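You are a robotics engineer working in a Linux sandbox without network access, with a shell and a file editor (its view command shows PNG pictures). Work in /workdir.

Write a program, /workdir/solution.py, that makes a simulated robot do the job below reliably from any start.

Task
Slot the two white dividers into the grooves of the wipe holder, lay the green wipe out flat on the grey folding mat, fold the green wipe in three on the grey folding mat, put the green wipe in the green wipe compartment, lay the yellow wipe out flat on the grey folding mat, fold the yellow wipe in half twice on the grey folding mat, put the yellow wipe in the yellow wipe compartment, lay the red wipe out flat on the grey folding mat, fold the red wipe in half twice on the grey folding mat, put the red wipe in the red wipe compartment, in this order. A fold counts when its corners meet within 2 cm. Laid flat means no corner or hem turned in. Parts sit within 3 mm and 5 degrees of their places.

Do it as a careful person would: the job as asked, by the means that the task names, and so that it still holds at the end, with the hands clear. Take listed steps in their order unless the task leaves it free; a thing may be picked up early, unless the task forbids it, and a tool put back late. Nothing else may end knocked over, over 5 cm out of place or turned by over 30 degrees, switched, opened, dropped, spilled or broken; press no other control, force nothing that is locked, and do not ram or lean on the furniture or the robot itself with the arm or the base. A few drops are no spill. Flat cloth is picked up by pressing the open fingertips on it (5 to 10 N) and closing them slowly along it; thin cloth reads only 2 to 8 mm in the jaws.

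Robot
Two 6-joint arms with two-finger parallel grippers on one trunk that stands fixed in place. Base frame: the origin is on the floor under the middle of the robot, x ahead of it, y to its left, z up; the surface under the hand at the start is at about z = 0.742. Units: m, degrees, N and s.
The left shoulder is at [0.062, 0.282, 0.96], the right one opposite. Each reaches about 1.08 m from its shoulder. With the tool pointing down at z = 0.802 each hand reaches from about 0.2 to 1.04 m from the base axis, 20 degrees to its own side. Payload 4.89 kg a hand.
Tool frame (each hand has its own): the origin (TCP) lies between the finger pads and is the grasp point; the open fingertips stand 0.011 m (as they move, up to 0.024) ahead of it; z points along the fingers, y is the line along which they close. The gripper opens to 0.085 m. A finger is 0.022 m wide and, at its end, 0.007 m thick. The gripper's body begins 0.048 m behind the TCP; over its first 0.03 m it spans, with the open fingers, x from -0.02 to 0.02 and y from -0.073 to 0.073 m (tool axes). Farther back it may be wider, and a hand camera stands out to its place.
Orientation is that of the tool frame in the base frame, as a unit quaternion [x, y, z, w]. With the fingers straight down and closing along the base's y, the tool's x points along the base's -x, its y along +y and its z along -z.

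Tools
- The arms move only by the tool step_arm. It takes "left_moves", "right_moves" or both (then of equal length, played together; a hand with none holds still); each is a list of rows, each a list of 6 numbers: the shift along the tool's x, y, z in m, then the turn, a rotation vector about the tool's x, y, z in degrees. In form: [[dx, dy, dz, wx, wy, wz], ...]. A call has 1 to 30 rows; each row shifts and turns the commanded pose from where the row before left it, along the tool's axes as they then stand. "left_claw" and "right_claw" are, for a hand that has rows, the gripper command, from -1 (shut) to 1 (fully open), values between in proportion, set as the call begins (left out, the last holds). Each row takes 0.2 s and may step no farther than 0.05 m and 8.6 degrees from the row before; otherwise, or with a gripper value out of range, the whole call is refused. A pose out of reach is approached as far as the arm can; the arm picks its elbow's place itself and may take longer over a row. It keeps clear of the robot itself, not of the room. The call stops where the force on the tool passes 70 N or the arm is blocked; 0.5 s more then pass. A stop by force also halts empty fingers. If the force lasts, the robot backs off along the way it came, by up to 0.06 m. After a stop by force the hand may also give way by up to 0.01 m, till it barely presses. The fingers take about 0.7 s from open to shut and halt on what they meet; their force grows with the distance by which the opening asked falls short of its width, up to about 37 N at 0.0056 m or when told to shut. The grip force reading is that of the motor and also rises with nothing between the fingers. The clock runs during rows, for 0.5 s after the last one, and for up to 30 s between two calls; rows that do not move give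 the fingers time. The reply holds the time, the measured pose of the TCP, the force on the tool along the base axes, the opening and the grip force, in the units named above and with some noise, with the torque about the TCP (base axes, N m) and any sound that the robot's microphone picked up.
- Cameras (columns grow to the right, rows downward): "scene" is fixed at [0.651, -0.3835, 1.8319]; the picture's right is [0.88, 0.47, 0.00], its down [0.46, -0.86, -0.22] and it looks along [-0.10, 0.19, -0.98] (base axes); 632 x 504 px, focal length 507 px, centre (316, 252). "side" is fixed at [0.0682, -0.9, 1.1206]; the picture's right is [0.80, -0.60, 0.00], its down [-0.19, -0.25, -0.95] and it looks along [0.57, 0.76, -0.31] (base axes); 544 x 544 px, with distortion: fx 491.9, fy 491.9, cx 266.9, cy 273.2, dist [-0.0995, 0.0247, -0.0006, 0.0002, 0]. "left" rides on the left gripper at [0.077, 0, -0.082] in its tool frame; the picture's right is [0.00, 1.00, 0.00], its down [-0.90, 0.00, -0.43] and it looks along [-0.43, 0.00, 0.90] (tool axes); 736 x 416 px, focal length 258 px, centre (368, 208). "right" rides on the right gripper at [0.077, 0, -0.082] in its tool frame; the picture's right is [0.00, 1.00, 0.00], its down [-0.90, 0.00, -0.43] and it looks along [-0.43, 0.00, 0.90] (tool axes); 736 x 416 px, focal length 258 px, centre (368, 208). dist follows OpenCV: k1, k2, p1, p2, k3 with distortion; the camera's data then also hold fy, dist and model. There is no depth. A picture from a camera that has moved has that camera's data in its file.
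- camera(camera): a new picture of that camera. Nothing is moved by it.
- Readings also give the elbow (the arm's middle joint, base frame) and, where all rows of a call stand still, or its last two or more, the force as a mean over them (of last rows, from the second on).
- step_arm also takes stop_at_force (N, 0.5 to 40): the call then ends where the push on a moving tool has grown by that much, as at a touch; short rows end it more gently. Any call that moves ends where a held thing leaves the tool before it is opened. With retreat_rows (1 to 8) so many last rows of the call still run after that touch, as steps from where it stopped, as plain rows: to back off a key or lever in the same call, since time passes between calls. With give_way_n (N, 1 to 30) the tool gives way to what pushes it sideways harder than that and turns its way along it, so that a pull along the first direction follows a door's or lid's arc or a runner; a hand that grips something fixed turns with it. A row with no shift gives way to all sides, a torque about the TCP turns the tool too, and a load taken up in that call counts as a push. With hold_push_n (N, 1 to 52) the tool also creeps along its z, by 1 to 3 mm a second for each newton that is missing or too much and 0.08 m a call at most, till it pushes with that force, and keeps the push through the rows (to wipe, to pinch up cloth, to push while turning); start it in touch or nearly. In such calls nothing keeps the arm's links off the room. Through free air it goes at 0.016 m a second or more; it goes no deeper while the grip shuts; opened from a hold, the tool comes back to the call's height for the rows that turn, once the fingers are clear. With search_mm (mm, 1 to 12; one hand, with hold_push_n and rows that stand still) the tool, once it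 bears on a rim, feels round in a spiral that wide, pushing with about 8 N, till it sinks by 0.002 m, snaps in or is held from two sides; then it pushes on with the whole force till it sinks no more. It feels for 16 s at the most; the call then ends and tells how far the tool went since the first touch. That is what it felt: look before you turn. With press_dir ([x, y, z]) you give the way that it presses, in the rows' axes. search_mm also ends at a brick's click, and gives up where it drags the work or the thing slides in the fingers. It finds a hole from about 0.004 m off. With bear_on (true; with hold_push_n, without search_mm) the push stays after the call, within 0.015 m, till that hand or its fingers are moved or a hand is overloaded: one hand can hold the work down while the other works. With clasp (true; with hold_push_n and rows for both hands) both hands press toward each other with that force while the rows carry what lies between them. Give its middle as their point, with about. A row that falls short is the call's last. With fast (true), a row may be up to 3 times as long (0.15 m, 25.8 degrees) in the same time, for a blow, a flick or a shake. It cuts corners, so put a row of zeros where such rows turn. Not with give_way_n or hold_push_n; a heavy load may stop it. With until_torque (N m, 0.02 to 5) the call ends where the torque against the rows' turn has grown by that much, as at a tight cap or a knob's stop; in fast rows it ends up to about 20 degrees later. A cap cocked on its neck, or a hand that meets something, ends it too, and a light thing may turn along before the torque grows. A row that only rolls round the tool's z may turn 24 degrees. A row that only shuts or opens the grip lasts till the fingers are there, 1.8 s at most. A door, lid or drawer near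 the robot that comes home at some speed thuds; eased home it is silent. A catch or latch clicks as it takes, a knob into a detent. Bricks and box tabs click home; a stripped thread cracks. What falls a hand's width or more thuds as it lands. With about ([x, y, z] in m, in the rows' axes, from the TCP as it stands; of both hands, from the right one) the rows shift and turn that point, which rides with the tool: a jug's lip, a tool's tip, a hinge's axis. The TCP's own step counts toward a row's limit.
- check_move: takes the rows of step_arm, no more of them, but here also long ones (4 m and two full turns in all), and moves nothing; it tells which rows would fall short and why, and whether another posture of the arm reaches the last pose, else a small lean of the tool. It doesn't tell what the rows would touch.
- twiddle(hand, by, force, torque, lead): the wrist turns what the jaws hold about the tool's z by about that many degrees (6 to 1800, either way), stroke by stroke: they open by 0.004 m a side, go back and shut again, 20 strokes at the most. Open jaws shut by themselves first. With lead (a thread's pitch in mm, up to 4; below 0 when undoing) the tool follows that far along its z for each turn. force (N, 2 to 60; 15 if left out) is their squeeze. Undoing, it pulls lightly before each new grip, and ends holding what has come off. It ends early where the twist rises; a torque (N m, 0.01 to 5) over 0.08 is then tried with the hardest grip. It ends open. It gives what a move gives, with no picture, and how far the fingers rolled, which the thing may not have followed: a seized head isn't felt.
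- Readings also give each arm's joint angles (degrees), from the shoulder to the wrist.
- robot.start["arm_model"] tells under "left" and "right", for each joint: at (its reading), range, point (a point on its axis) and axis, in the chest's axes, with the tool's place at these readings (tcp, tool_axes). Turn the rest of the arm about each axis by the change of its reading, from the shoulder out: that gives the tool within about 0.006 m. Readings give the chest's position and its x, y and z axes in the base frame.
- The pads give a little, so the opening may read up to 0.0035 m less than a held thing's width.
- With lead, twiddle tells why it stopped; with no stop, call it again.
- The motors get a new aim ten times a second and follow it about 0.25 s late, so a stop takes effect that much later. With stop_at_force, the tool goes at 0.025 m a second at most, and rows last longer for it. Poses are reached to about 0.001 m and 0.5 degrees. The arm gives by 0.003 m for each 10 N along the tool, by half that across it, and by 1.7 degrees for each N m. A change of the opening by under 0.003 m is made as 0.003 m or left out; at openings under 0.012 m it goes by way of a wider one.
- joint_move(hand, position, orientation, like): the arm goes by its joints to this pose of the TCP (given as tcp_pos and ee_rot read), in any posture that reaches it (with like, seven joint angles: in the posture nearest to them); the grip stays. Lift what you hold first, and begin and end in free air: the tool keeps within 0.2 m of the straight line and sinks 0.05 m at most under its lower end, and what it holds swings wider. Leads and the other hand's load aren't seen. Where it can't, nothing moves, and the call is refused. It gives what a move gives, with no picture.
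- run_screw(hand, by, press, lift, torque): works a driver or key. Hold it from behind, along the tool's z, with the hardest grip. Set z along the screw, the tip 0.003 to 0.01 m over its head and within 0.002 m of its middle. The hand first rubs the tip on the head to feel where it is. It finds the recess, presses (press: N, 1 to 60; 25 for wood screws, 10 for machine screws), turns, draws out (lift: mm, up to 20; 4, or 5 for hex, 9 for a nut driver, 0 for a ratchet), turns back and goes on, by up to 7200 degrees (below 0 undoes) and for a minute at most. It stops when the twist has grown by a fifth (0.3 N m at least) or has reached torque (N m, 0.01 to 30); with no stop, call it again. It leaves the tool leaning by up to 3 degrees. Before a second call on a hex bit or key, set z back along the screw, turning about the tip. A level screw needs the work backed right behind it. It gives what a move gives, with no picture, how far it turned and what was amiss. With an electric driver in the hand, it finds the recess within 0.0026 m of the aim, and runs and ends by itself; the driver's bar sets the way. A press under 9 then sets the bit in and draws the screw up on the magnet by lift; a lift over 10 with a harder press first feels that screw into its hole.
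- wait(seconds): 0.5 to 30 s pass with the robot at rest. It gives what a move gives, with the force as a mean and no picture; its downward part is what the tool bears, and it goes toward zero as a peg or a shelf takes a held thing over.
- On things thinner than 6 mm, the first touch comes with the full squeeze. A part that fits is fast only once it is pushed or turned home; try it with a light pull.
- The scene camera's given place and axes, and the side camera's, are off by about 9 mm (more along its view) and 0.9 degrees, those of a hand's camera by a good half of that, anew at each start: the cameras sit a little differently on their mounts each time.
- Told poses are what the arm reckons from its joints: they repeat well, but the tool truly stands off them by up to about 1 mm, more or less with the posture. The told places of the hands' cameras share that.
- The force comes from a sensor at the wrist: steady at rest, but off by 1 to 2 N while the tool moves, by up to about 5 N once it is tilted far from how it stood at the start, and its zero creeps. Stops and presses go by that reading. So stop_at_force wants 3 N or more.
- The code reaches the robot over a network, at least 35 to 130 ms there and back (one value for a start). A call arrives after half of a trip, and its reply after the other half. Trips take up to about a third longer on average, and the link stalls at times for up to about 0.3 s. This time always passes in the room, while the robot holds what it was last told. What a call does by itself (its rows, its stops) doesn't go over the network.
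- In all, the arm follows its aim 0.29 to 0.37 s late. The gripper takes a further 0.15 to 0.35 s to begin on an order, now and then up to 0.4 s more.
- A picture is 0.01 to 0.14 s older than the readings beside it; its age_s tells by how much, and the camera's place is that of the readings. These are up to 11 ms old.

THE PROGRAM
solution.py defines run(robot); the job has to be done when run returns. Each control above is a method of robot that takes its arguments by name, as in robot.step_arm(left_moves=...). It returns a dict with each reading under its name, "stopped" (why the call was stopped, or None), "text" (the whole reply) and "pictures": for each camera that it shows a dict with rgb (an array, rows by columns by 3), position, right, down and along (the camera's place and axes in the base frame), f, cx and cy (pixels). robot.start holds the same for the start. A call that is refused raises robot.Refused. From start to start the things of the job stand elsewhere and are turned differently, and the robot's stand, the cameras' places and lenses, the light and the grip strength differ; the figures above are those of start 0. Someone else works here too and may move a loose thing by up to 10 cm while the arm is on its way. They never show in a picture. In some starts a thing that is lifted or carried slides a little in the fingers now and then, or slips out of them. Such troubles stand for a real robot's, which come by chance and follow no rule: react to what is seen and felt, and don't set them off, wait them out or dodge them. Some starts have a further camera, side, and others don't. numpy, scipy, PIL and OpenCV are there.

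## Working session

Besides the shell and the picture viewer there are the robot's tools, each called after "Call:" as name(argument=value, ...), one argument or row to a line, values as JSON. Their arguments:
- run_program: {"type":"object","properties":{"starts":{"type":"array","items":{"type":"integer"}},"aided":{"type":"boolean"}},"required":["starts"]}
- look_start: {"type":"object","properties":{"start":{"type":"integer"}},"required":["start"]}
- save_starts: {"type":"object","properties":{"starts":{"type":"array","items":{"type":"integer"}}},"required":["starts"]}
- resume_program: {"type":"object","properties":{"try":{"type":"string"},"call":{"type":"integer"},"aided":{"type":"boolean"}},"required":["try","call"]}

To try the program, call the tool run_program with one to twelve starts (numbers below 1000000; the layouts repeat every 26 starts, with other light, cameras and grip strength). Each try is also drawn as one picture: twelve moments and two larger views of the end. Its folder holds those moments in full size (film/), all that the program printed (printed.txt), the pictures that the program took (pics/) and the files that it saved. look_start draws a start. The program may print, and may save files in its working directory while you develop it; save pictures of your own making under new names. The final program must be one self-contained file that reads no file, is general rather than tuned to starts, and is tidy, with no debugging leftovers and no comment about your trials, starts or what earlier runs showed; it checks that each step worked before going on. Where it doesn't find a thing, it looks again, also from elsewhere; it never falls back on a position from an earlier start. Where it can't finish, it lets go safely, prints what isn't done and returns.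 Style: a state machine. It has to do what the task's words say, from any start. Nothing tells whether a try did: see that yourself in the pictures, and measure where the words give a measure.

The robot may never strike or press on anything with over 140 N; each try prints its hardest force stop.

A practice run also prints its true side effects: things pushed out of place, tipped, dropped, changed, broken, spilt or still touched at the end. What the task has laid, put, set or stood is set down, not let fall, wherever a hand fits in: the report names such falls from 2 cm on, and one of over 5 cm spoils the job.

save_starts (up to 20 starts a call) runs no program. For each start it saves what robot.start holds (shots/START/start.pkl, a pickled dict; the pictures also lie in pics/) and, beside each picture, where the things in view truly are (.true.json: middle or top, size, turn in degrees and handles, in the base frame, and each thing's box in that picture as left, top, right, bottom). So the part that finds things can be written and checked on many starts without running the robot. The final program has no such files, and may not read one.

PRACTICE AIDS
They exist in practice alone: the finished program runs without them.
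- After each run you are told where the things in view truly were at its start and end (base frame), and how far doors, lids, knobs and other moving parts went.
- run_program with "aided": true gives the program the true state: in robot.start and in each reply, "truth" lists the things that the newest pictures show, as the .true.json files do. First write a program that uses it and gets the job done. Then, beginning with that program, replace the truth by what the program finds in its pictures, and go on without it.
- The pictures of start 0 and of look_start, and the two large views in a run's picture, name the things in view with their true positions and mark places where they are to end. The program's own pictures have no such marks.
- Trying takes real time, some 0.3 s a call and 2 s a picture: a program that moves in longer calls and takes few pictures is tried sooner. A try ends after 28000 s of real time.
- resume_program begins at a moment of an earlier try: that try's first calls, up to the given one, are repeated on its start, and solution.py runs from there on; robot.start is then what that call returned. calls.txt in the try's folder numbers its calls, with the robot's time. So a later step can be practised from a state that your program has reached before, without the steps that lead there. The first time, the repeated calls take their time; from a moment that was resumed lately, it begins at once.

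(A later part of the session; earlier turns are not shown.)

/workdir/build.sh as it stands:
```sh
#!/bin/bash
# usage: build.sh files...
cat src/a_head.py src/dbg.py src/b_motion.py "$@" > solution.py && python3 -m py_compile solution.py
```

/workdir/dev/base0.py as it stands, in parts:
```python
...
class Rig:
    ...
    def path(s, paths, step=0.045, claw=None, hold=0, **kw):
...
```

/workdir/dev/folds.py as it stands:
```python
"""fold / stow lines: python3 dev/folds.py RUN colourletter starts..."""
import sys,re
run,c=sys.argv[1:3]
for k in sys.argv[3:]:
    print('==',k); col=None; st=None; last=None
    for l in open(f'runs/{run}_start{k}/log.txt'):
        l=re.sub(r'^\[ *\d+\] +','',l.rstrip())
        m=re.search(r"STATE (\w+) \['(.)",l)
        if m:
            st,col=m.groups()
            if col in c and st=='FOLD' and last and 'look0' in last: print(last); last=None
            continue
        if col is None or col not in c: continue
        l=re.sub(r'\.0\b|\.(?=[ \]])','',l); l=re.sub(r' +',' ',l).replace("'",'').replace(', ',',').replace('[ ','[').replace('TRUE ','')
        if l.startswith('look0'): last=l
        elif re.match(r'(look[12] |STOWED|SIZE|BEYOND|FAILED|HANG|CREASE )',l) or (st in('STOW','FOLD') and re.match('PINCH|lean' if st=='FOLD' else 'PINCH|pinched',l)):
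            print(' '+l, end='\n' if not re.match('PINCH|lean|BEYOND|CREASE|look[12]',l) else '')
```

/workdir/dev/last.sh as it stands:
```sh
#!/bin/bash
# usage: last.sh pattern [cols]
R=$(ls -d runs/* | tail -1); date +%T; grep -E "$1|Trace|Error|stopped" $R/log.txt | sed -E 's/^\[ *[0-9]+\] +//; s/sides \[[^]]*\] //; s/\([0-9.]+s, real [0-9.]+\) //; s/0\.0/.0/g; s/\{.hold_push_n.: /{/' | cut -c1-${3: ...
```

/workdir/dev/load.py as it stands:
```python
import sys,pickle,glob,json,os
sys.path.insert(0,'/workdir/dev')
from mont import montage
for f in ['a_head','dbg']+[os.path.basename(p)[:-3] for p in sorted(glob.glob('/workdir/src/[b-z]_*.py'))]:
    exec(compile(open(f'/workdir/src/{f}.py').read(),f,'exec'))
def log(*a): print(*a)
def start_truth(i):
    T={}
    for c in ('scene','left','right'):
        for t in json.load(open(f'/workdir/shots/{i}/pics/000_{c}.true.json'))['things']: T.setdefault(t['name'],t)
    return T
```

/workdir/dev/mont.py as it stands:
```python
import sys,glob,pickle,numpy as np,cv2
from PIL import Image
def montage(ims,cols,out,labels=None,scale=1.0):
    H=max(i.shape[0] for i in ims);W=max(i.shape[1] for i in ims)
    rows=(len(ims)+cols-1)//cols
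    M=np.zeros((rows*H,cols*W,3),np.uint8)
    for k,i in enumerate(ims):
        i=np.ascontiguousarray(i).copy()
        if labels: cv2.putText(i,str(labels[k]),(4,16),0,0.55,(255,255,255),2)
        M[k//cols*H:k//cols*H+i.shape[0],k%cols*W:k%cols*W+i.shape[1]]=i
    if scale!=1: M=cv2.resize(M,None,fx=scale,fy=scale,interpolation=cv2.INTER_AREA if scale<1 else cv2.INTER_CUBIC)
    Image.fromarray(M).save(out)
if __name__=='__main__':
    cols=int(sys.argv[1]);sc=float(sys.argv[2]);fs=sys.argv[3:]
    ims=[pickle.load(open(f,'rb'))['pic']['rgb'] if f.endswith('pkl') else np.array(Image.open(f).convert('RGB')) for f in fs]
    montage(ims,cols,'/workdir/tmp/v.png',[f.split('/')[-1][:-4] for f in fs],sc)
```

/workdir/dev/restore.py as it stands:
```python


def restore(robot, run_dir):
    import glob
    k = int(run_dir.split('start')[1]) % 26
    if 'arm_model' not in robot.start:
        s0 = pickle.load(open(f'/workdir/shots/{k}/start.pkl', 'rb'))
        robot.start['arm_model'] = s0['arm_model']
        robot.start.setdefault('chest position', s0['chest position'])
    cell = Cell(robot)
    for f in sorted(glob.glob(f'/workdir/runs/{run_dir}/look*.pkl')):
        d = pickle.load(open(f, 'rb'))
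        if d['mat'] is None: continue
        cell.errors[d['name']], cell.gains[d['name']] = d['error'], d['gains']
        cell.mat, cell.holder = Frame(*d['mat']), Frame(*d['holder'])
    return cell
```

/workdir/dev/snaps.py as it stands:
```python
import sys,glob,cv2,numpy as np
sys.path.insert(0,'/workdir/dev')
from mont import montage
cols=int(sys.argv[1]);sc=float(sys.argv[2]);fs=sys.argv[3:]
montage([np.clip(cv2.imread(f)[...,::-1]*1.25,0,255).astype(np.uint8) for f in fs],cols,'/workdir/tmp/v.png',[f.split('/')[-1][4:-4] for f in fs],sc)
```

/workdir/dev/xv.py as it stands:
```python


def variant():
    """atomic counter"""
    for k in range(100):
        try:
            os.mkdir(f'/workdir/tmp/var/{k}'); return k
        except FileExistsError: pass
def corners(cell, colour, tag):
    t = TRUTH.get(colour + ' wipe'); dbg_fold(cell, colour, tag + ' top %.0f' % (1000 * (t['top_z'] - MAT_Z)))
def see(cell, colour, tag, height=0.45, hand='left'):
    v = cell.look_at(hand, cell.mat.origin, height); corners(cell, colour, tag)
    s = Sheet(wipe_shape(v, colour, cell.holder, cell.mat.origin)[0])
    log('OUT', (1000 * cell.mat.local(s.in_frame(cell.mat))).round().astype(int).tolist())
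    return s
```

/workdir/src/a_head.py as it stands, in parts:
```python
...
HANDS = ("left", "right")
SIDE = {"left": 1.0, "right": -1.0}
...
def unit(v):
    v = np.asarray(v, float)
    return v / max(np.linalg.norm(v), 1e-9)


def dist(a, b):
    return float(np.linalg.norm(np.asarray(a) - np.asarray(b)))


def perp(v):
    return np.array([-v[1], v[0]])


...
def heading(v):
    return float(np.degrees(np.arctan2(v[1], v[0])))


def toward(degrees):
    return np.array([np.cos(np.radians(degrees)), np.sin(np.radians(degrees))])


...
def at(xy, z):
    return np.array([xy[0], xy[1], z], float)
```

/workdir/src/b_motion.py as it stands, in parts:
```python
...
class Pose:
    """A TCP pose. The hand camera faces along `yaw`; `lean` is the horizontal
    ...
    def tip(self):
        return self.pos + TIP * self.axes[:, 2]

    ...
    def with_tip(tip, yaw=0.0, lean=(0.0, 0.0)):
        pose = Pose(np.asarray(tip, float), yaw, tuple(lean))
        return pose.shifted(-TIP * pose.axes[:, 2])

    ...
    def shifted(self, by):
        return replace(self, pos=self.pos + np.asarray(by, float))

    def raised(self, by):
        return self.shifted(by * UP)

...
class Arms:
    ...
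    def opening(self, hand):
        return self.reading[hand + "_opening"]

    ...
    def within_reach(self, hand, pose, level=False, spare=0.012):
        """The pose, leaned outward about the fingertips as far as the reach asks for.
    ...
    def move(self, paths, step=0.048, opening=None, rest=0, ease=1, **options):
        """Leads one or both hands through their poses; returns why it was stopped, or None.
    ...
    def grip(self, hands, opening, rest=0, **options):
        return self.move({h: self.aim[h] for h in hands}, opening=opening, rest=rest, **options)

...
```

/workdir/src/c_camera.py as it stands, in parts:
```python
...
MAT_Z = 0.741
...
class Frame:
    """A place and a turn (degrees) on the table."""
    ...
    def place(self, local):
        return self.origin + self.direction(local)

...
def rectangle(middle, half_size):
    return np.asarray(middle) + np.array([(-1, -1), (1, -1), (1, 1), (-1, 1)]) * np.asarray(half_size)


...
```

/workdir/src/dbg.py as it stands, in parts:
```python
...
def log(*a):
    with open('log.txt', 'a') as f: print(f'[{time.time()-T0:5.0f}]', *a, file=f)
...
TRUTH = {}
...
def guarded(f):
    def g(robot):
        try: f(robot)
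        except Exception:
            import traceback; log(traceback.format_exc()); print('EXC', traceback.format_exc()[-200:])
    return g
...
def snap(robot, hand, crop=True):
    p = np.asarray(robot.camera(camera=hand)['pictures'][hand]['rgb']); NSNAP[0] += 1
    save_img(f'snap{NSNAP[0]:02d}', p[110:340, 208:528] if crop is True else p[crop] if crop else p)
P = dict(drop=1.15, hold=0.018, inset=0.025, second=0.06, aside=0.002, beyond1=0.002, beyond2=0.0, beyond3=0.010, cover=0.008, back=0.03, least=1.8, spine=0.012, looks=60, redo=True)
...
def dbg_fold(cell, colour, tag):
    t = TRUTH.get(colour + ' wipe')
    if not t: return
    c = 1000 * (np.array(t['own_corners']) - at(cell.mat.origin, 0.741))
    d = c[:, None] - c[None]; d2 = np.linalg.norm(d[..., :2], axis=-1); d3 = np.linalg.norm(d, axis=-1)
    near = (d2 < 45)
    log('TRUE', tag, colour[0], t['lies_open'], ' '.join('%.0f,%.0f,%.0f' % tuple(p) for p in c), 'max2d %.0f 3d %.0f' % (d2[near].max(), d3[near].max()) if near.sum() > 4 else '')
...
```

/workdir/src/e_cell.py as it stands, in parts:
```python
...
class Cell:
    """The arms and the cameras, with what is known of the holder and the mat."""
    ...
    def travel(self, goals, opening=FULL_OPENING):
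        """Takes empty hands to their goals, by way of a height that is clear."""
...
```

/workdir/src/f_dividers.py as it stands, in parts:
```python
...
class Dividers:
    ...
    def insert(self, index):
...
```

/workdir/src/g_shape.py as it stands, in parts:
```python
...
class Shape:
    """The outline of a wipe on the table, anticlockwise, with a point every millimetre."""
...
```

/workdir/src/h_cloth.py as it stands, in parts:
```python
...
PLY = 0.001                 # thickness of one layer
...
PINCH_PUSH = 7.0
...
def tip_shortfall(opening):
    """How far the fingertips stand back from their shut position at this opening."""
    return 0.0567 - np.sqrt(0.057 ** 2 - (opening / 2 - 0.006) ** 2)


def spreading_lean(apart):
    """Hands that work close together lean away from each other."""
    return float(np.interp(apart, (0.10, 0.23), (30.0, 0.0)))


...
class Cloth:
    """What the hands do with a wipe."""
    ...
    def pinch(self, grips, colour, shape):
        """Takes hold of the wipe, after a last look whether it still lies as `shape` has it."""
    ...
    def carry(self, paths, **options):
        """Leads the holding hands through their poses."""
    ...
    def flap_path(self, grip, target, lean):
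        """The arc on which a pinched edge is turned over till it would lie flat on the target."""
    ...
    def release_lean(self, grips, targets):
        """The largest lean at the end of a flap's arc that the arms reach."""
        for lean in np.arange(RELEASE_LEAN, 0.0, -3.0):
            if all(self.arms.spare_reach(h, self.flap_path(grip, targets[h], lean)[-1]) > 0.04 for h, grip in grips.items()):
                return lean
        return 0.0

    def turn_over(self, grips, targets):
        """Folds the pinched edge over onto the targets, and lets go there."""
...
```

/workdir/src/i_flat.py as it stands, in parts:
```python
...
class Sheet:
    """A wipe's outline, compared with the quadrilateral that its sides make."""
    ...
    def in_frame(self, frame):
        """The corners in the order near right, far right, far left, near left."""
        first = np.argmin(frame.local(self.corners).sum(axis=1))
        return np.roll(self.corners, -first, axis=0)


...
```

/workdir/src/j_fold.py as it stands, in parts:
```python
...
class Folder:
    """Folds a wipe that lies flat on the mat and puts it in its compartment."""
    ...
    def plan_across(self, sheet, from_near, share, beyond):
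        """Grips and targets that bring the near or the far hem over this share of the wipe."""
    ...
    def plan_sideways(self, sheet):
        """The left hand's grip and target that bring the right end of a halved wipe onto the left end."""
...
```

Call:
resume_program(
  try="011_start0",
  call=64,
  aided=true,
)

```text
start 0: the program ran to its end; ended at 157 s after 31 calls; force stops 1, the hardest at 70 N; side effects: none; picture: runs/029_start0/film.png
truly, at the start (base frame, m): white divider middle [0.751, -0.365, 0.78], turned -90.0 degrees; white divider middle [0.795, -0.365, 0.78], turned -90.0 degrees; green wipe middle [0.797, 0.071, 0.754], its own corners [[0.825, 0.111, 0.741], [0.758, 0.168, 0.753], [0.774, -0.025, 0.741], [0.88, 0.017, 0.743]], 29% lying open; grey folding mat top [0.538, -0.005, 0.741], turned -90.0 degrees; green wipe compartment top [0.644, -0.373, 0.744], turned -90.0 degrees; yellow wipe middle [0.503, 0.321, 0.756], its own corners [[0.481, 0.269, 0.741], [0.549, 0.222, 0.754], [0.501, 0.393, 0.744], [0.45, 0.409, 0.741]], 35% lying open; yellow wipe compartment top [0.482, -0.287, 0.744], turned -90.0 degrees; red wipe middle [0.726, 0.407, 0.757], its own corners [[0.687, 0.435, 0.741], [0.633, 0.367, 0.76], [0.809, 0.396, 0.741], [0.765, 0.482, 0.743]], 26% lying open; red wipe compartment top [0.482, -0.459, 0.744], turned -90.0 degrees
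truly, at the end (base frame, m): white divider middle [0.751, -0.365, 0.78], turned -90.0 degrees; white divider middle [0.795, -0.365, 0.78], turned -90.0 degrees; green wipe middle [0.547, 0.037, 0.749], its own corners [[0.46, -0.068, 0.742], [0.538, 0.121, 0.761], [0.481, 0.113, 0.748], [0.482, 0.127, 0.742]], 34% lying open; grey folding mat top [0.538, -0.005, 0.741], turned -90.0 degrees; green wipe compartment top [0.644, -0.373, 0.744], turned -90.0 degrees; yellow wipe middle [0.503, 0.321, 0.756], its own corners [[0.481, 0.269, 0.741], [0.549, 0.222, 0.754], [0.501, 0.393, 0.744], [0.45, 0.409, 0.741]], 35% lying open; yellow wipe compartment top [0.482, -0.287, 0.744], turned -90.0 degrees; red wipe middle [0.726, 0.407, 0.757], its own corners [[0.687, 0.435, 0.741], [0.633, 0.367, 0.76], [0.809, 0.396, 0.741], [0.765, 0.482, 0.743]], 26% lying open; red wipe compartment top [0.482, -0.459, 0.744], turned -90.0 degrees
```

```bash
cd /workdir; dev/last.sh 'TRUE|OUT|PINCH|lean' 2
```

```text
17:55:46
TRUE before top 15 g 0.95 137,-124,12 -128,-122,11 -138,148,1 136,142,9 
OUT [[-137, -128], [138, -126], [128, 148], [-143, 150]]
PINCH [('l', 0, 1, .0021), ('r', 0, 1, .0029)]
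TRUE pinched g 0.86 129,-129,13 -96,-125,11 -118,143,1 130,146,10 
TRUE hang g 0.12 -112,-142,33 -137,-135,46 -151,130,23 -121,135,27 max2d 30 3d 31
TRUE laid g 0.47 -51,-144,1 -39,-133,15 -56,133,2 -55,134,1 max2d 16 3d 21
TRUE half top 24 g 0.51 -39,-146,1 -4,-145,14 -56,119,7 -55,132,1 max2d 35 3d 37
OUT [[-46, -153], [108, -139], [76, 137], [-59, 135]]
PINCH [('l', 2, 0, .0029)]
lean 45.0
TRUE quarter top 31 g 0.34 -77,-63,1 1,126,20 -56,118,7 -55,132,1 max2d 14 3d 15
OUT [[-64, -93], [88, -5], [82, 137], [-51, 135]]
```

```bash
cd /workdir; grep -E "t=" runs/029_start0/log.txt | sed -E 's/^\[ *[0-9]+\] +//; s/0\.0/.0/g' | cut -c1-260 | sed -n 3,16p
```

```text
t=115.9 (1.1s, real 1.6) l [0.53, 0.1198, 0.7671] e1 F[0.4, -0.3, .0] o.0393 r [0.5359, -0.1072, 0.7682] e1 F[-0.1, 0.6, 1.1] o.0395   ['stops so far: 1, the hardest at 70 N']
t=117.2 (1.3s, real 2.8) l [0.53, 0.1197, 0.7665] e1 F[-0.4, 0.1, 7.8] o.0393 r [0.5361, -0.1069, 0.7663] e1 F[0.1, 0.9, 5.2] o.0395 {'hold_push_n': 7.0}  ['stops so far: 1, the hardest at 70 N']
t=118.8 (1.6s, real 4.3) l [0.5348, 0.1207, 0.7678] e2 F[-3.5, 1.1, 8.1] o.0239 r [0.542, -0.1063, 0.7671] e1 F[-2.2, 1.0, 8.1] o.0244 {'hold_push_n': 7.0}  ['stops so far: 1, the hardest at 70 N']
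t=120.3 (1.5s, real 3.5) l [0.5418, 0.1207, 0.7678] e2 F[-3.4, 0.7, 8.9] o.0125 r [0.5482, -0.1063, 0.7674] e3 F[-3.1, 1.5, 9.1] o.0117 {'hold_push_n': 7.0}  ['stops so far: 1, the hardest at 70 N']
t=122.0 (1.7s, real 4.8) l [0.5449, 0.1211, 0.7677] e2 F[-0.1, -2.0, 5.9] o.0021 r [0.5518, -0.1067, 0.7674] e3 F[-4.4, -0.2, 9.9] o.0029 {'hold_push_n': 7.0}  ['stops so far: 1, the hardest at 70 N']
t=125.3 (3.3s, real 10.5) l [0.4052, 0.1105, 0.9137] e3 F[0.3, -0.9, 0.1] o.0021 r [0.4068, -0.1184, 0.9154] e0 F[0.2, 0.5, -0.6] o.0029   ['stops so far: 1, the hardest at 70 N']
t=128.8 (3.5s, real 14.2) l [0.6066, 0.1079, 0.7702] e1 F[-0.8, -0.6, 1.0] o.0021 r [0.6068, -0.1179, 0.7715] e1 F[-0.8, 0.9, 0.3] o.0029   ['stops so far: 1, the hardest at 70 N']
t=130.3 (1.5s, real 4.4) l [0.6067, 0.1079, 0.7704] e0 F[.0, -0.2, 0.2] o.0507 r [0.6071, -0.1188, 0.7717] e1 F[0.2, 1.2, -0.1] o.0499   ['stops so far: 1, the hardest at 70 N']
t=132.9 (2.6s, real 6.0) l [0.6719, 0.1072, 0.8175] e1 F[0.3, -0.6, -0.1] o.0507 r [0.6721, -0.1187, 0.8183] e1 F[-0.6, 0.5, 0.7] o.0499   ['stops so far: 1, the hardest at 70 N']
t=133.8 (0.9s, real 1.2) l [0.6722, 0.1074, 0.8597] e1 F[0.3, -0.5, -0.1] o.0507 r [0.6722, -0.1184, 0.8605] e1 F[-0.2, 0.3, 0.7] o.0499 {'fast': True}  ['stops so far: 1, the hardest at 70 N']
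t=135.7 (1.9s, real 1.8) l [0.529, -.0046, 1.1099] e1 F[0.3, -0.7, .0] o.0853 r [0.4791, -0.4241, 1.0506] e1 F[-0.6, 0.5, 0.7] o.0853 {'fast': True}  ['stops so far: 1, the hardest at 70 N']
t=138.6 (2.9s, real 2.1) l [0.5491, -0.1391, 0.8105] e1 F[0.4, -0.7, 0.3] o.0393 r [0.4791, -0.4243, 1.0505] e1 F[0.2, 0.3, 0.8] o.0393 {'fast': True}  ['stops so far: 1, the hardest at 70 N']
t=139.8 (1.2s, real 1.8) l [0.5482, -0.1396, 0.7682] e2 F[0.3, -0.5, 0.3] o.0393   ['stops so far: 1, the hardest at 70 N']
t=141.0 (1.2s, real 3.8) l [0.5486, -0.1402, 0.7657] e3 F[-1.6, -0.6, 9.2] o.04 {'hold_push_n': 7.0}  ['stops so far: 1, the hardest at 70 N']
```

View /workdir/tmp/v.png

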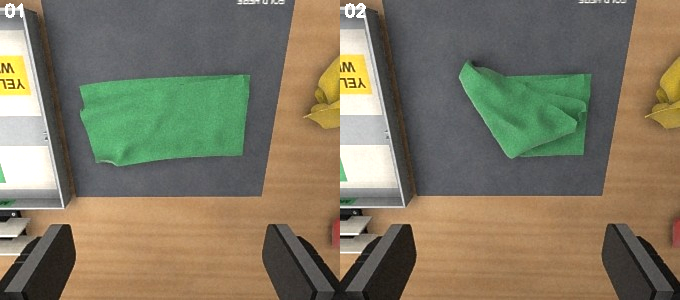

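```bash
cd /workdir; cat > dev/e15.py <<'EOF'
def st(cell, colour, tag):
    for t in cell.arms.reading.get('truth') or []:
        if t['name'].endswith('wipe'): TRUTH[t['name']] = t
    dbg_fold(cell, colour, tag)
def halve(cell, cloth, sheet, colour, lean=0.0, inset=0.025, wide=0.032):
    mat, arms = cell.mat, cell.arms
    nr, fr, fl, nl = sheet.in_frame(mat)
    left, right = (nl + fl) / 2, (nr + fr) / 2
    along = unit(right - left)
    pts = {'left': left + inset * along, 'right': right - inset * along}
    yaws = {'left': heading(along), 'right': heading(-along)}
    width = dist(*pts.values()); sl = spreading_lean(width)
    poses = {h: Pose.with_tip(at(pts[h], MAT_Z + 0.001 + 0.011 * np.sin(np.radians(sl)) - tip_shortfall(wide)), yaws[h], sl * toward(yaws[h])) for h in HANDS}
    cell.travel({h: p.raised(0.045) for h, p in poses.items()}, opening=wide)
    arms.move({h: p.raised(0.003) for h, p in poses.items()}, step=0.022)
    arms.grip(HANDS, None, rest=2, hold_push_n=PINCH_PUSH)
    for o in (0.022, 0.013, 0.0):
        arms.grip(HANDS, o, hold_push_n=PINCH_PUSH)
    log('PINCH', [arms.opening(h) for h in HANDS])
    st(cell, colour, 'pinched')
    def poses(*places):
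        return {h: [Pose.with_tip(at(mat.place((x, SIDE[h] * width / 2)), MAT_Z + z), mat.turn - 90 * SIDE[h],
                sl * toward(yaws[h]) - l * toward(mat.turn)) for x, z, l in places] for h in HANDS}
    cloth.carry(poses((-0.03, 0.06, 0), (-0.10, 0.15, 0), (-0.13, 0.15, 0)), step=0.025, ease=3)
    st(cell, colour, 'hang')
    cloth.carry(poses((-0.06, 0.11, 0), (0.0, 0.04, lean / 2), (0.06, 0.006 + lean * 0.0001, lean)), step=0.025, ease=3)
    st(cell, colour, 'laid')
    arms.move({h: arms.aim[h].raised(0.0105 * np.sin(np.radians(lean))) for h in HANDS}, opening=0.021, rest=1)
    arms.move({h: [arms.aim[h].shifted(at(ahead * toward(mat.turn), up)) for ahead, up in ((0.025, 0.012), (0.035, 0.06))] for h in HANDS}, step=0.015)
def run(robot):
    cell = restore(robot, '011_start0'); arms = cell.arms; cloth = Cloth(cell); colour = 'green'
    v = variant()
    s = see(cell, colour, 'before')
    halve(cell, cloth, s, colour, *[(35.0, 0.025, 0.030), (35.0, 0.025, 0.036), (35, 0.04, 0.030)][v])
    s = see(cell, colour, 'half'); snap(robot, 'left', (slice(30, 330), slice(200, 540)))
    folder = Folder(cell, cloth, 'red'); folder.colour = colour; folder.hems_far = False
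    P['beyond2'] = 0.004
    plan = folder.plan_sideways(s)
    cloth.pinch(plan[0], colour, s.shape)
    cloth.turn_over(*plan)
    s = see(cell, colour, 'quarter'); snap(robot, 'left', (slice(30, 330), slice(200, 540)))
run = guarded(run)
EOF
rm -rf tmp/var; mkdir -p tmp/var; ./build.sh src/[c-j]_*.py dev/restore.py dev/xv.py dev/e15.py
```

```text
(no output)
```

Call:
resume_program(
  try="011_start0",
  call=64,
  aided=true,
)

```text
start 0: the program ran to its end; ended at 127 s after 9 calls; force stops 0; side effects: wp green is still touched; picture: runs/030_start0/film.png
truly, at the start (base frame, m): white divider middle [0.751, -0.365, 0.78], turned -90.0 degrees; white divider middle [0.795, -0.365, 0.78], turned -90.0 degrees; green wipe middle [0.797, 0.071, 0.754], its own corners [[0.825, 0.111, 0.741], [0.758, 0.168, 0.753], [0.774, -0.025, 0.741], [0.88, 0.017, 0.743]], 29% lying open; grey folding mat top [0.538, -0.005, 0.741], turned -90.0 degrees; green wipe compartment top [0.644, -0.373, 0.744], turned -90.0 degrees; yellow wipe middle [0.503, 0.321, 0.756], its own corners [[0.481, 0.269, 0.741], [0.549, 0.222, 0.754], [0.501, 0.393, 0.744], [0.45, 0.409, 0.741]], 35% lying open; yellow wipe compartment top [0.482, -0.287, 0.744], turned -90.0 degrees; red wipe middle [0.726, 0.407, 0.757], its own corners [[0.687, 0.435, 0.741], [0.633, 0.367, 0.76], [0.809, 0.396, 0.741], [0.765, 0.482, 0.743]], 26% lying open; red wipe compartment top [0.482, -0.459, 0.744], turned -90.0 degrees
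truly, at the end (base frame, m): white divider middle [0.751, -0.365, 0.78], turned -90.0 degrees; white divider middle [0.795, -0.365, 0.78], turned -90.0 degrees; green wipe middle [0.53, -0.005, 0.749], its own corners [[0.626, -0.155, 0.754], [0.415, -0.129, 0.754], [0.402, 0.139, 0.742], [0.673, 0.12, 0.753]], 89% lying open; grey folding mat top [0.538, -0.005, 0.741], turned -90.0 degrees; green wipe compartment top [0.644, -0.373, 0.744], turned -90.0 degrees; yellow wipe middle [0.503, 0.321, 0.756], its own corners [[0.481, 0.269, 0.741], [0.549, 0.222, 0.754], [0.501, 0.393, 0.744], [0.45, 0.409, 0.741]], 35% lying open; yellow wipe compartment top [0.482, -0.287, 0.744], turned -90.0 degrees; red wipe middle [0.726, 0.407, 0.757], its own corners [[0.687, 0.435, 0.741], [0.633, 0.367, 0.76], [0.809, 0.396, 0.741], [0.765, 0.482, 0.743]], 26% lying open; red wipe compartment top [0.482, -0.459, 0.744], turned -90.0 degrees
EXC ^^^^^^^^^^^^^^^^^^^^^^^^^^^^^^^^^^^^^^^^^^^^^^
  File "solution.py", line 1055, in carry
    raise StepFailed("a hand met something on its way")
<run_path>.StepFailed: a hand met something on its way
```

```bash
cd /workdir; dev/last.sh 'TRUE|OUT|PINCH|lean' 2
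```

```text
17:57:36
TRUE before top 15 g 0.95 137,-124,12 -128,-122,11 -138,148,1 136,142,9 
OUT [[-137, -128], [138, -126], [128, 148], [-143, 150]]
PINCH [.0008, .0021]
TRUE pinched g 0.94 120,-133,13 -119,-126,11 -137,145,2 132,145,10 
t=127.1 l [0.5147, 0.1127, 0.8046] e154 F[0.6, -0.1, -0.6] o.0008 r [0.5165, -0.1148, 0.804] e156 F[0.4, 1.2, -0.7] o.0021  stopped in row 4 (left hand): the held thing l
Traceback (most recent call last):[ WARN:0@0.022] global loadsave.cpp:275 findDecoder imread_('runs/030_start0/snap*'): can't open/read file: check file path/integrity
Traceback (most recent call last):
  File "/workdir/dev/snaps.py", line 5, in <module>
    montage([np.clip(cv2.imread(f)[...,::-1]*1.25,0,255).astype(np.uint8) for f in fs],cols,'/workdir/tmp/v.png',[f.split('/')[-1][4:-4] for f in fs],sc)
                     ~~~~~~~~~~~~~^^^^^^^^^^
TypeError: 'NoneType' object is not subscriptable
```

View /workdir/tmp/v.png

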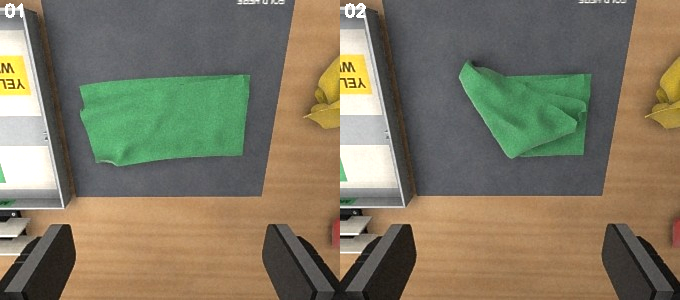

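```bash
cd /workdir; sed -i 's/(35.0, 0.025, 0.036), (35, 0.04, 0.030)/(35.0, 0.025, 0.037), (35, 0.025, 0.044)/' dev/e15.py; ./build.sh src/[c-j]_*.py dev/restore.py dev/xv.py dev/e15.py
```

```text
(no output)
```

Call:
resume_program(
  try="011_start0",
  call=64,
  aided=true,
)

```text
start 0: the program ran to its end; ended at 159 s after 30 calls; force stops 0; side effects: none; picture: runs/031_start0/film.png
truly, at the start (base frame, m): white divider middle [0.751, -0.365, 0.78], turned -90.0 degrees; white divider middle [0.795, -0.365, 0.78], turned -90.0 degrees; green wipe middle [0.797, 0.071, 0.754], its own corners [[0.825, 0.111, 0.741], [0.758, 0.168, 0.753], [0.774, -0.025, 0.741], [0.88, 0.017, 0.743]], 29% lying open; grey folding mat top [0.538, -0.005, 0.741], turned -90.0 degrees; green wipe compartment top [0.644, -0.373, 0.744], turned -90.0 degrees; yellow wipe middle [0.503, 0.321, 0.756], its own corners [[0.481, 0.269, 0.741], [0.549, 0.222, 0.754], [0.501, 0.393, 0.744], [0.45, 0.409, 0.741]], 35% lying open; yellow wipe compartment top [0.482, -0.287, 0.744], turned -90.0 degrees; red wipe middle [0.726, 0.407, 0.757], its own corners [[0.687, 0.435, 0.741], [0.633, 0.367, 0.76], [0.809, 0.396, 0.741], [0.765, 0.482, 0.743]], 26% lying open; red wipe compartment top [0.482, -0.459, 0.744], turned -90.0 degrees
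truly, at the end (base frame, m): white divider middle [0.751, -0.365, 0.78], turned -90.0 degrees; white divider middle [0.795, -0.365, 0.78], turned -90.0 degrees; green wipe middle [0.536, 0.074, 0.747], its own corners [[0.478, 0.144, 0.765], [0.473, 0.134, 0.746], [0.482, 0.143, 0.745], [0.468, 0.131, 0.747]], 26% lying open; grey folding mat top [0.538, -0.005, 0.741], turned -90.0 degrees; green wipe compartment top [0.644, -0.373, 0.744], turned -90.0 degrees; yellow wipe middle [0.502, 0.321, 0.756], its own corners [[0.48, 0.269, 0.741], [0.549, 0.223, 0.755], [0.501, 0.393, 0.744], [0.45, 0.409, 0.741]], 35% lying open; yellow wipe compartment top [0.482, -0.287, 0.744], turned -90.0 degrees; red wipe middle [0.726, 0.407, 0.757], its own corners [[0.687, 0.435, 0.741], [0.633, 0.367, 0.76], [0.809, 0.396, 0.741], [0.765, 0.482, 0.743]], 26% lying open; red wipe compartment top [0.482, -0.459, 0.744], turned -90.0 degrees
```

```bash
cd /workdir; dev/last.sh 'TRUE|OUT|PINCH|lean' 2 2>/dev/null; cp tmp/v.png tmp/v1.png
```

```text
18:00:21
TRUE before top 15 g 0.95 137,-124,12 -128,-122,11 -138,148,1 136,142,9 
OUT [[-137, -128], [138, -126], [128, 148], [-143, 150]]
PINCH [.0029, .0023]
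TRUE pinched g 0.89 118,-132,13 -116,-118,13 -118,152,3 128,146,10 
TRUE hang g 0.1 -116,-141,30 -134,-120,27 -140,147,41 -128,135,24 max2d 28 3d 28
TRUE laid g 0.5 -62,-141,1 -58,-121,14 -51,148,6 -69,136,5 max2d 22 3d 24
TRUE half top 15 g 0.52 -62,-141,1 -58,-121,14 -52,148,6 -69,136,5 max2d 21 3d 24
OUT [[-65, -141], [75, -138], [67, 147], [-73, 151]]
t=148.7 l [0.5311, -0.1168, 0.7673] e3 F[.0, -0.8, 0.9] o.0029 {7.0} stopped in row 1 (left hand): the held thing left the tool; the commanded pose is now the measured on
PINCH [('l', 2, 0, .0029)]
lean 45.0
TRUE quarter top 24 g 0.26 -59,149,24 -64,139,5 -55,148,4 -69,136,6 max2d 18 3d 24
OUT [[-71, 9], [75, 9], [71, 156], [-73, 151]]
```

Call:
resume_program(
  try="011_start0",
  call=64,
  aided=true,
)

```text
start 0: the program ran to its end; ended at 160 s after 31 calls; force stops 0; side effects: none; picture: runs/032_start0/film.png
truly, at the start (base frame, m): white divider middle [0.751, -0.365, 0.78], turned -90.0 degrees; white divider middle [0.795, -0.365, 0.78], turned -90.0 degrees; green wipe middle [0.797, 0.071, 0.754], its own corners [[0.825, 0.111, 0.741], [0.758, 0.168, 0.753], [0.774, -0.025, 0.741], [0.88, 0.017, 0.743]], 29% lying open; grey folding mat top [0.538, -0.005, 0.741], turned -90.0 degrees; green wipe compartment top [0.644, -0.373, 0.744], turned -90.0 degrees; yellow wipe middle [0.503, 0.321, 0.756], its own corners [[0.481, 0.269, 0.741], [0.549, 0.222, 0.754], [0.501, 0.393, 0.744], [0.45, 0.409, 0.741]], 35% lying open; yellow wipe compartment top [0.482, -0.287, 0.744], turned -90.0 degrees; red wipe middle [0.726, 0.407, 0.757], its own corners [[0.687, 0.435, 0.741], [0.633, 0.367, 0.76], [0.809, 0.396, 0.741], [0.765, 0.482, 0.743]], 26% lying open; red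 wipe compartment top [0.482, -0.459, 0.744], turned -90.0 degrees
truly, at the end (base frame, m): white divider middle [0.751, -0.365, 0.78], turned -90.0 degrees; white divider middle [0.795, -0.365, 0.78], turned -90.0 degrees; green wipe middle [0.537, 0.071, 0.747], its own corners [[0.486, 0.141, 0.772], [0.483, 0.138, 0.756], [0.473, 0.132, 0.759], [0.482, 0.131, 0.742]], 26% lying open; grey folding mat top [0.538, -0.005, 0.741], turned -90.0 degrees; green wipe compartment top [0.644, -0.373, 0.744], turned -90.0 degrees; yellow wipe middle [0.503, 0.321, 0.756], its own corners [[0.481, 0.269, 0.741], [0.549, 0.222, 0.754], [0.501, 0.393, 0.744], [0.45, 0.409, 0.741]], 35% lying open; yellow wipe compartment top [0.482, -0.287, 0.744], turned -90.0 degrees; red wipe middle [0.726, 0.407, 0.757], its own corners [[0.687, 0.435, 0.741], [0.633, 0.367, 0.76], [0.809, 0.396, 0.741], [0.765, 0.482, 0.743]], 26% lying open; red wipe compartment top [0.482, -0.459, 0.744], turned -90.0 degrees
```

```bash
cd /workdir; dev/last.sh 'TRUE|OUT|PINCH|lean' 2 2>/dev/null; python3 -c "
import cv2,numpy as np
cv2.imwrite('tmp/v.png',np.hstack([cv2.imread('tmp/v1.png'),cv2.imread('tmp/v.png')]))"
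```

```text
18:02:53
TRUE before top 15 g 0.95 137,-124,12 -128,-122,11 -138,148,1 136,142,9 
OUT [[-137, -128], [138, -126], [128, 148], [-143, 150]]
PINCH [.0029, .0023]
TRUE pinched g 0.87 118,-127,13 -113,-123,11 -126,148,2 115,150,11 
TRUE hang g 0.1 -116,-140,29 -136,-129,28 -146,136,23 -116,137,28 max2d 30 3d 30
TRUE laid g 0.49 -63,-142,1 -58,-130,14 -63,136,23 -54,136,1 max2d 13 3d 24
TRUE half top 25 g 0.51 -63,-142,1 -58,-130,14 -63,136,24 -54,136,1 max2d 13 3d 25
OUT [[-70, -143], [70, -140], [72, 138], [-67, 145]]
PINCH [('l', 2, 0, .0057)]
lean 45.0
TRUE quarter top 31 g 0.26 -51,146,31 -54,143,15 -64,137,18 -55,136,1 max2d 16 3d 32
OUT [[-73, 8], [72, 3], [75, 143], [-62, 157]]
```

View /workdir/tmp/v.png

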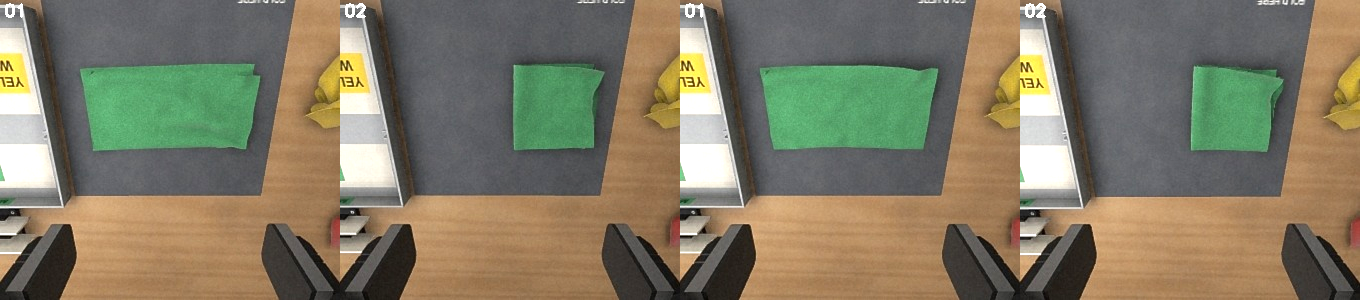

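```bash
cd /workdir; for r in 020 025; do for d in runs/${r}_start*; do k=${d##*start}; python3 - <<EOF
import re
last=None;seq='';col=None
for l in open('$d/log.txt'):
    m=re.search(r"STATE (\w+) \['(.)",l)
    if m:
        if m.group(2)!=col: seq=''; col=m.group(2)
        if m.group(1) in('SPREAD','DRAW_OUT','STROKE'): seq+={'SPREAD':'S','DRAW_OUT':'D','STROKE':'k'}[m.group(1)]
        if m.group(1)=='FOLD' and last:
            c=[tuple(map(int,x.split(','))) for x in last.split()[3:7]]
            c.sort(key=lambda p:(p[0]>0,p[1]))
            print('$r $k',col,seq,last.split()[2],'near z',c[0][2],c[1][2],'far z',c[2][2],c[3][2]); last=None
    if 'TRUE look0' in l: last=l[l.index('look0'):]
    if 'TRUE look1' in l or 'TRUE look2' in l: last=None
EOF
done; done
```

```text
020 14 g DDSSSkSSS 0.97 near z 6 1 far z 6 11
020 14 y DS 0.95 near z 4 7 far z 7 1
020 14 r DSSSSSDDSSSS 0.98 near z 17 3 far z 13 1
020 22 g DSSSDSSDSS 0.98 near z 1 12 far z 13 13
020 22 y DSSS 0.98 near z 1 2 far z 9 12
020 22 r DSSSS 0.98 near z 7 14 far z 13 11
020 3 g DSSkS 0.98 near z 14 2 far z 7 1
020 3 y DSS 0.99 near z 1 1 far z 7 14
020 3 r DSSS 0.99 near z 1 9 far z 13 13
020 3 r DSSSSS 0.94 near z 5 14 far z 13 15
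020 3 r DSSSSSDSS 0.97 near z 14 4 far z 1 16
020 8 g DS 0.95 near z 4 1 far z 1 1
020 8 g DSSSDSS 0.97 near z 9 6 far z 12 12
020 9 g DSSS 0.98 near z 3 1 far z 13 11
020 9 y DSS 0.98 near z 1 11 far z 5 12
025 1 r DSSS 0.98 near z 1 3 far z 13 12
025 22 r DSS 0.98 near z 1 5 far z 4 7
025 4 y DSS 1.0 near z 1 1 far z 10 11
025 5 r DSS 1.0 near z 1 1 far z 15 3
025 9 g DSSSSSDDSS 0.99 near z 1 1 far z 9 17
```

```bash
cd /workdir; python3 dev/folds.py 020 yr 14 22 3 9 | grep -v "^ SIZE" | sed -E 's/SIZE.*//; s/PINCH \[[^]]*\]//g; s/lean [0-9]+//g' | cut -c1-130 | grep -E "look|STOWED|=="; python3 dev/folds.py 025 yr 1 22 4 5 | sed -E 's/SIZE.*//; s/PINCH \[[^]]*\]//g; s/lean [0-9]+//g; s/CREASE[^l]*//g' | cut -c1-130 | grep -E "look|STOWED|=="
```

```text
== 14
look0 y 0.95 145,-115,7 -130,-118,4 -117,160,7 144,142,1
   look1 y 0.47 -121,-105,26 -132,-118,3 -118,160,4 -131,141,8 max2d 23 3d 29 
   look2 y 0.25 -133,160,6 -119,163,14 -118,161,1 -131,147,6 max2d 20 3d 22 
 STOWED y 0.26 -115,-209,7 -111,-219,19 -117,-232,4 -118,-227,10 max2d 23 3d 23
look0 r 0.98 -125,-151,17 -160,119,3 117,146,1 134,-118,13
   look1 r 0.51 -130,-152,15 -160,119,3 -144,120,17 -134,-143,11 max2d 16 3d 21 
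   look2 r 0.26 -154,130,15 -160,119,3 -158,120,8 -154,134,9 max2d 16 3d 17 
 STOWED r 0.3 -136,-406,4 -114,-378,4 -57,-309,13 -39,-307,25 max2d 36 3d 36
== 22
look0 y 0.98 -144,143,2 126,148,12 134,-124,9 -142,-126,1
   look1 y 0.48 117,151,15 127,148,11 137,-124,6 134,-111,9 max2d 13 3d 14 
   look2 y 0.26 122,153,14 129,148,9 121,142,15 111,136,18 max2d 22 3d 23 
 STOWED y 0.24 18,-244,14 17,-250,11 11,-260,23 7,-258,22 max2d 18 3d 20
look0 r 0.98 128,149,11 -141,138,14 -133,-133,7 137,-124,13
   look1 r 0.51 129,150,7 128,148,15 128,-119,16 138,-124,13 max2d 11 3d 12 
   look2 r 0.26 131,150,2 130,151,4 122,164,5 125,159,5 max2d 17 3d 17 
 STOWED r 0.36 25,-402,13 -139,-288,4 -30,-270,12 -11,-375,4
== 3
look0 y 0.99 131,-127,7 131,149,14 -138,154,1 -143,-121,1
   look1 y 0.5 -144,-117,6 -131,152,12 -134,156,1 -145,-119,1 max2d 5 3d 12 
   look2 y 0.25 -133,168,18 -140,152,3 -134,156,1 -127,159,24 max2d 17 3d 26 
 look2 y 0.24 -132,172,16 -141,155,3 -134,156,1 -129,156,20 max2d 19 3d 23 
 STOWED y 0.26 -109,-210,18 -117,-216,7 -118,-220,4 -104,-226,22 max2d 17 3d 24
look0 r 0.99 125,-124,13 -147,-119,1 -140,156,9 129,152,13
   look1 r 0.52 -127,-119,3 -147,-119,1 -140,156,8 -125,155,3 max2d 20 3d 20 
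   look2 r 0.36 -116,143,22 -176,-19,1 -140,156,8 -118,165,2 max2d 27 3d 31 
look0 r 0.94 139,-121,13 -125,-124,5 -127,142,14 136,152,15
   look1 r 0.46 -135,-114,9 -135,-123,1 -129,146,10 -142,145,11 max2d 13 3d 13 
   look2 r 0.28 -117,150,31 -126,-11,3 -129,146,10 -142,145,9 max2d 25 3d 34 
look0 r 0.97 120,151,16 149,-118,1 -123,-133,14 -143,140,4
   look1 r 0.49 -143,140,4 -126,-128,22 -126,-134,9 -145,140,1 max2d 6 3d 14 
   look2 r 0.25 -146,141,2 -149,147,9 -139,146,23 -145,140,1 max2d 10 3d 24 
 STOWED r 0.26 -49,-302,8 -48,-301,10 -114,-403,4 -81,-381,4 max2d 40 3d 40
== 9
look0 y 0.98 -138,149,11 -145,-123,1 129,-126,5 128,138,12
   look1 y 0.52 -141,149,10 -148,-123,1 -143,-121,10 -139,141,7 max2d 8 3d 10 
   look2 y 0.26 -141,151,7 -133,163,24 -135,171,14 -140,144,6 max2d 27 3d 29 
 STOWED y 0.26 -136,-245,9 -121,-223,21 -123,-210,15 -128,-239,4 max2d 37 3d 38
== 1
look0 r 0.98 -145,-119,1 -136,155,3 134,147,12 127,-125,13
   look1 r 0.51 114,-126,17 131,147,10 139,147,8 127,-126,12 max2d 13 3d 14 
 look1 r 0.51 114,-126,17 131,147,10 139,147,8 127,-126,12 max2d 13 3d 14 
   look2 r 0.33 108,157,7 131,146,11 139,147,8 164,-16,1 max2d 33 3d 33 
== 22
look0 r 0.98 -145,-118,1 131,-121,4 129,151,7 -139,158,5
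   look1 r 0.5 113,-124,19 130,-123,4 131,151,5 120,151,20 max2d 17 3d 23 
 look1 r 0.5 113,-124,19 130,-123,4 131,151,5 119,151,20 max2d 17 3d 23 
   look2 r 0.26 110,155,4 129,132,34 131,151,2 124,151,17 max2d 30 3d 42 
 look2 r 0.27 110,154,4 129,132,34 131,151,2 124,151,17 max2d 29 3d 42 
 STOWED r 0.23 -26,-440,5 -4,-408,34 -1,-474,4 1,-464,4 max2d 42 3d 48
== 4
look0 y 1 -141,151,1 130,149,11 135,-126,10 -138,-121,1
   look1 y 0.5 -141,152,1 -139,150,12 -139,-121,14 -141,-124,1 max2d 4 3d 13 
 look1 y 0.5 -137,152,1 -129,150,6 -140,-126,7 -140,-124,1 max2d 8 3d 10 
   look2 y 0.26 -137,152,1 -133,153,4 -131,148,28 -123,137,29 max2d 21 3d 35 
 look2 y 0.26 -137,152,1 -133,153,4 -131,148,28 -123,137,29 max2d 21 3d 35 
 STOWED y 0.24 -120,-287,4 -111,-272,4 -126,-237,8 -128,-255,23 max2d 38 3d 38
== 5
look0 r 1 -144,141,1 -144,-134,1 127,-131,15 133,142,3
   look1 r 0.52 -146,141,2 -144,-135,1 -136,-133,3 -141,132,8 max2d 10 3d 12 
 look1 r 0.52 -146,141,2 -144,-135,1 -136,-133,3 -141,132,8 max2d 10 3d 12 
   look2 r 0.26 -146,141,1 -135,139,29 -132,147,19 -144,133,4 max2d 18 3d 30 
 look2 r 0.27 -146,141,2 -134,140,29 -131,147,19 -144,133,4 max2d 19 3d 30 
 STOWED r 0.24 -119,-502,4 -121,-419,20 -114,-409,18 -121,-417,4 max2d 12 3d 18
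```

```bash
cd /workdir; grep -nE "STATE|TRUE look" runs/025_start22/log.txt | cut -c1-110 | head -30; head -3 runs/025_start22/calls.txt; grep -n "camera" runs/025_start22/calls.txt | cut -c1-80 | sed -n 8,22p; python3 - <<'EOF'
import sys; sys.path.insert(0,'dev')
from load import *
import json
class R: pass
out=[]
for k in range(26):
    s=pickle.load(open(f'shots/{k}/start.pkl','rb')); r=R(); r.start=s
    cell=Cell(r); tr=json.load(open(f'shots/{k}/pics/000_scene.true.json'))
    tr=tr if isinstance(tr,list) else tr.get('things',tr)
    m=[t for t in tr if 'mat' in t['name']][0]; p=m.get('top') or m.get('centre')
    cell.mat=Frame(np.array(p[:2]),0.0); cloth=Cloth(cell); f=Folder(cell,cloth,'red')
    sq=cell.mat.place(rectangle((-0.005,0.012),(0.138,0.138)))
    pts=np.concatenate([np.linspace(a,b,100) for a,b in zip(sq,np.roll(sq,-1,0))])
    sh=Sheet(Shape(pts)); out.append((round(p[0],2),round(p[1],2),int(cloth.release_lean(*f.plan_across(sh,True,1.0,0.002)))))
print(sorted(out))
EOF
```

```text
1:[    0] STATE SURVEY ['red'] 0
14:[   23] STATE INSPECT_WIPE ['red'] 10
19:[   34] TRUE look0 r 0.35 206,372,0 157,311,7 340,405,0 311,495,1 
21:[   34] STATE DRAW_OUT ['red'] 17
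36:[  138] STATE INSPECT_WIPE ['red'] 42
40:[  143] TRUE look0 r 0.49 11,58,1 -169,-43,3 6,-24,1 139,140,1 
43:[  143] STATE SPREAD ['red'] 45
60:[  275] STATE INSPECT_WIPE ['red'] 72
64:[  281] TRUE look0 r 0.63 39,106,2 134,-116,12 -87,29,3 19,161,4 
67:[  281] STATE SPREAD ['red'] 75
84:[  380] STATE INSPECT_WIPE ['red'] 101
88:[  386] TRUE look0 r 0.98 -145,-118,1 131,-121,4 129,151,7 -139,158,5 
90:[  386] STATE FOLD ['red'] 104
105:[  451] STATE INSPECT_WIPE ['red'] 122
109:[  458] TRUE look1 r 0.5 113,-124,19 130,-123,4 131,151,5 120,151,20 max2d 17 3d 23
127:[  502] TRUE look1 r 0.5 113,-124,19 130,-123,4 131,151,5 119,151,20 max2d 17 3d 23
129:[  502] STATE FOLD ['red'] 145
145:[  580] STATE INSPECT_WIPE ['red'] 163
149:[  585] TRUE look2 r 0.26 110,155,4 129,132,34 131,151,2 124,151,17 max2d 30 3d 42
163:[  622] TRUE look2 r 0.27 110,154,4 129,132,34 131,151,2 124,151,17 max2d 29 3d 42
165:[  622] STATE STOW ['red'] 180
189:[  767] STATE CHECK_STOWED ['red'] 208
1 1.8 s step_arm
2 1.8 s camera
3 4.8 s step_arm
13:13 13.5 s camera
15:15 16.7 s camera
17:17 20.4 s camera
29:29 45.1 s camera
31:31 48.9 s camera
45:45 75.0 s camera
47:47 78.5 s camera
61:61 104.0 s camera
63:63 106.7 s camera
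74:74 125.9 s camera
86:86 145.1 s camera
88:88 147.6 s camera
100:100 166.0 s camera
109:109 180.0 s camera
111:111 183.8 s camera
[(0.49, -0.01, 45), (0.49, 0.04, 45), (0.49, 0.04, 45), (0.54, -0.1, 42), (0.54, -0.1, 42), (0.54, -0.1, 42), (0.54, -0.1, 42), (0.54, -0.06, 45), (0.54, -0.06, 45), (0.54, -0.01, 45), (0.54, -0.01, 45), (0.59, -0.1, 30), (0.59, -0.1, 30), (0.59, -0.1, 30), (0.59, -0.06, 36), (0.59, -0.01, 39), (0.64, -0.1, 21), (0.64, -0.06, 24), (0.64, -0.06, 24), (0.64, -0.01, 27), (0.64, -0.01, 27), (0.64, -0.01, 27), (0.64, -0.01, 27), (0.64, -0.01, 27), (0.64, 0.04, 24), (0.69, -0.1, 9)]
```

```bash
cd /workdir; cat > dev/e16.py <<'EOF'
def st(cell, colour, tag):
    for t in cell.arms.reading.get('truth') or []:
        if t['name'].endswith('wipe'): TRUTH[t['name']] = t
    dbg_fold(cell, colour, tag)
def turn(cell, cloth, colour, grips, targets, lean, sweep):
    arms = cell.arms; opening = 0.021
    ways = {h: unit(targets[h] - grip.edge) for h, grip in grips.items()}
    cloth.carry({h: cloth.flap_path(grip, targets[h], lean) for h, grip in grips.items()}, step=0.025)
    st(cell, colour, 'held')
    if lean:
        arms.move({h: arms.aim[h].raised(opening / 2 * np.sin(np.radians(lean))) for h in grips}, opening=opening, rest=1)
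        st(cell, colour, 'opened')
        arms.move({h: [arms.aim[h].shifted(at(ahead * ways[h], up)) for ahead, up in ((0.025, 0.012), (0.035, 0.06))] for h in grips}, step=0.015)
    else:
        arms.move({h: arms.aim[h] for h in grips}, opening=opening, rest=1)
        st(cell, colour, 'opened')
        paths = {}
        for h, g in grips.items():
            level = arms.aim[h].raised(MAT_Z + 2 * g.layers * PLY + sweep - arms.aim[h].tip[2])
            paths[h] = [level, level.shifted(at(0.05 * ways[h], 0)), level.shifted(at(0.05 * ways[h], 0.04))]
        arms.move(paths, step=0.012)
    st(cell, colour, 'released')
    return ways
def iron(cell, colour, places, ways, yaws, layers):
    arms = cell.arms
    def pose(h, back, z): return arms.within_reach(h, Pose.with_tip(at(places[h] - back * ways[h], MAT_Z + layers * PLY + z), yaws[h]))
    arms.move({h: [pose(h, 0.04, 0.045), pose(h, 0.036, 0.016)] for h in places}, opening=0.0, step=0.02)
    arms.move({h: [pose(h, 0.02, 0.010), pose(h, 0.006, 0.002)] for h in places}, step=0.008, rest=1)
    st(cell, colour, 'ironing')
    arms.move({h: pose(h, 0.006, 0.05) for h in places}, step=0.025)
    st(cell, colour, 'ironed')
def run(robot):
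    cell = restore(robot, '025_start22'); arms = cell.arms; cloth = Cloth(cell); colour = 'red'
    v = variant()
    lean, sweep = [(45, 0), (0, 0.007)][v]
    s = see(cell, colour, 'before')
    folder = Folder(cell, cloth, colour)
    grips, targets = folder.plan_across(s, True, 1.0, 0.002)
    cloth.pinch(grips, colour, s.shape); st(cell, colour, 'pinched')
    ways = turn(cell, cloth, colour, grips, targets, lean, sweep)
    iron(cell, colour, {h: targets[h] + SIDE[h] * 0.014 * perp(ways[h]) for h in HANDS}, ways, {h: g.yaw for h, g in grips.items()}, 2)
    s = see(cell, colour, 'half'); snap(robot, 'left', (slice(60, 300), slice(230, 510)))
    P['beyond2'] = 0.003
    grips, targets = folder.plan_sideways(s)
    cloth.pinch(grips, colour, s.shape); st(cell, colour, 'pinched')
    ways = turn(cell, cloth, colour, grips, targets, lean, sweep)
    iron(cell, colour, {'left': targets['left'] + 0.048 * toward(cell.mat.turn)}, ways, {h: g.yaw for h, g in grips.items()}, 4)
    s = see(cell, colour, 'quarter'); snap(robot, 'left', (slice(60, 300), slice(230, 510)))
run = guarded(run)
EOF
rm -rf tmp/var; mkdir -p tmp/var; ./build.sh src/[c-j]_*.py dev/restore.py dev/xv.py dev/e16.py
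```

```text
(no output)
```

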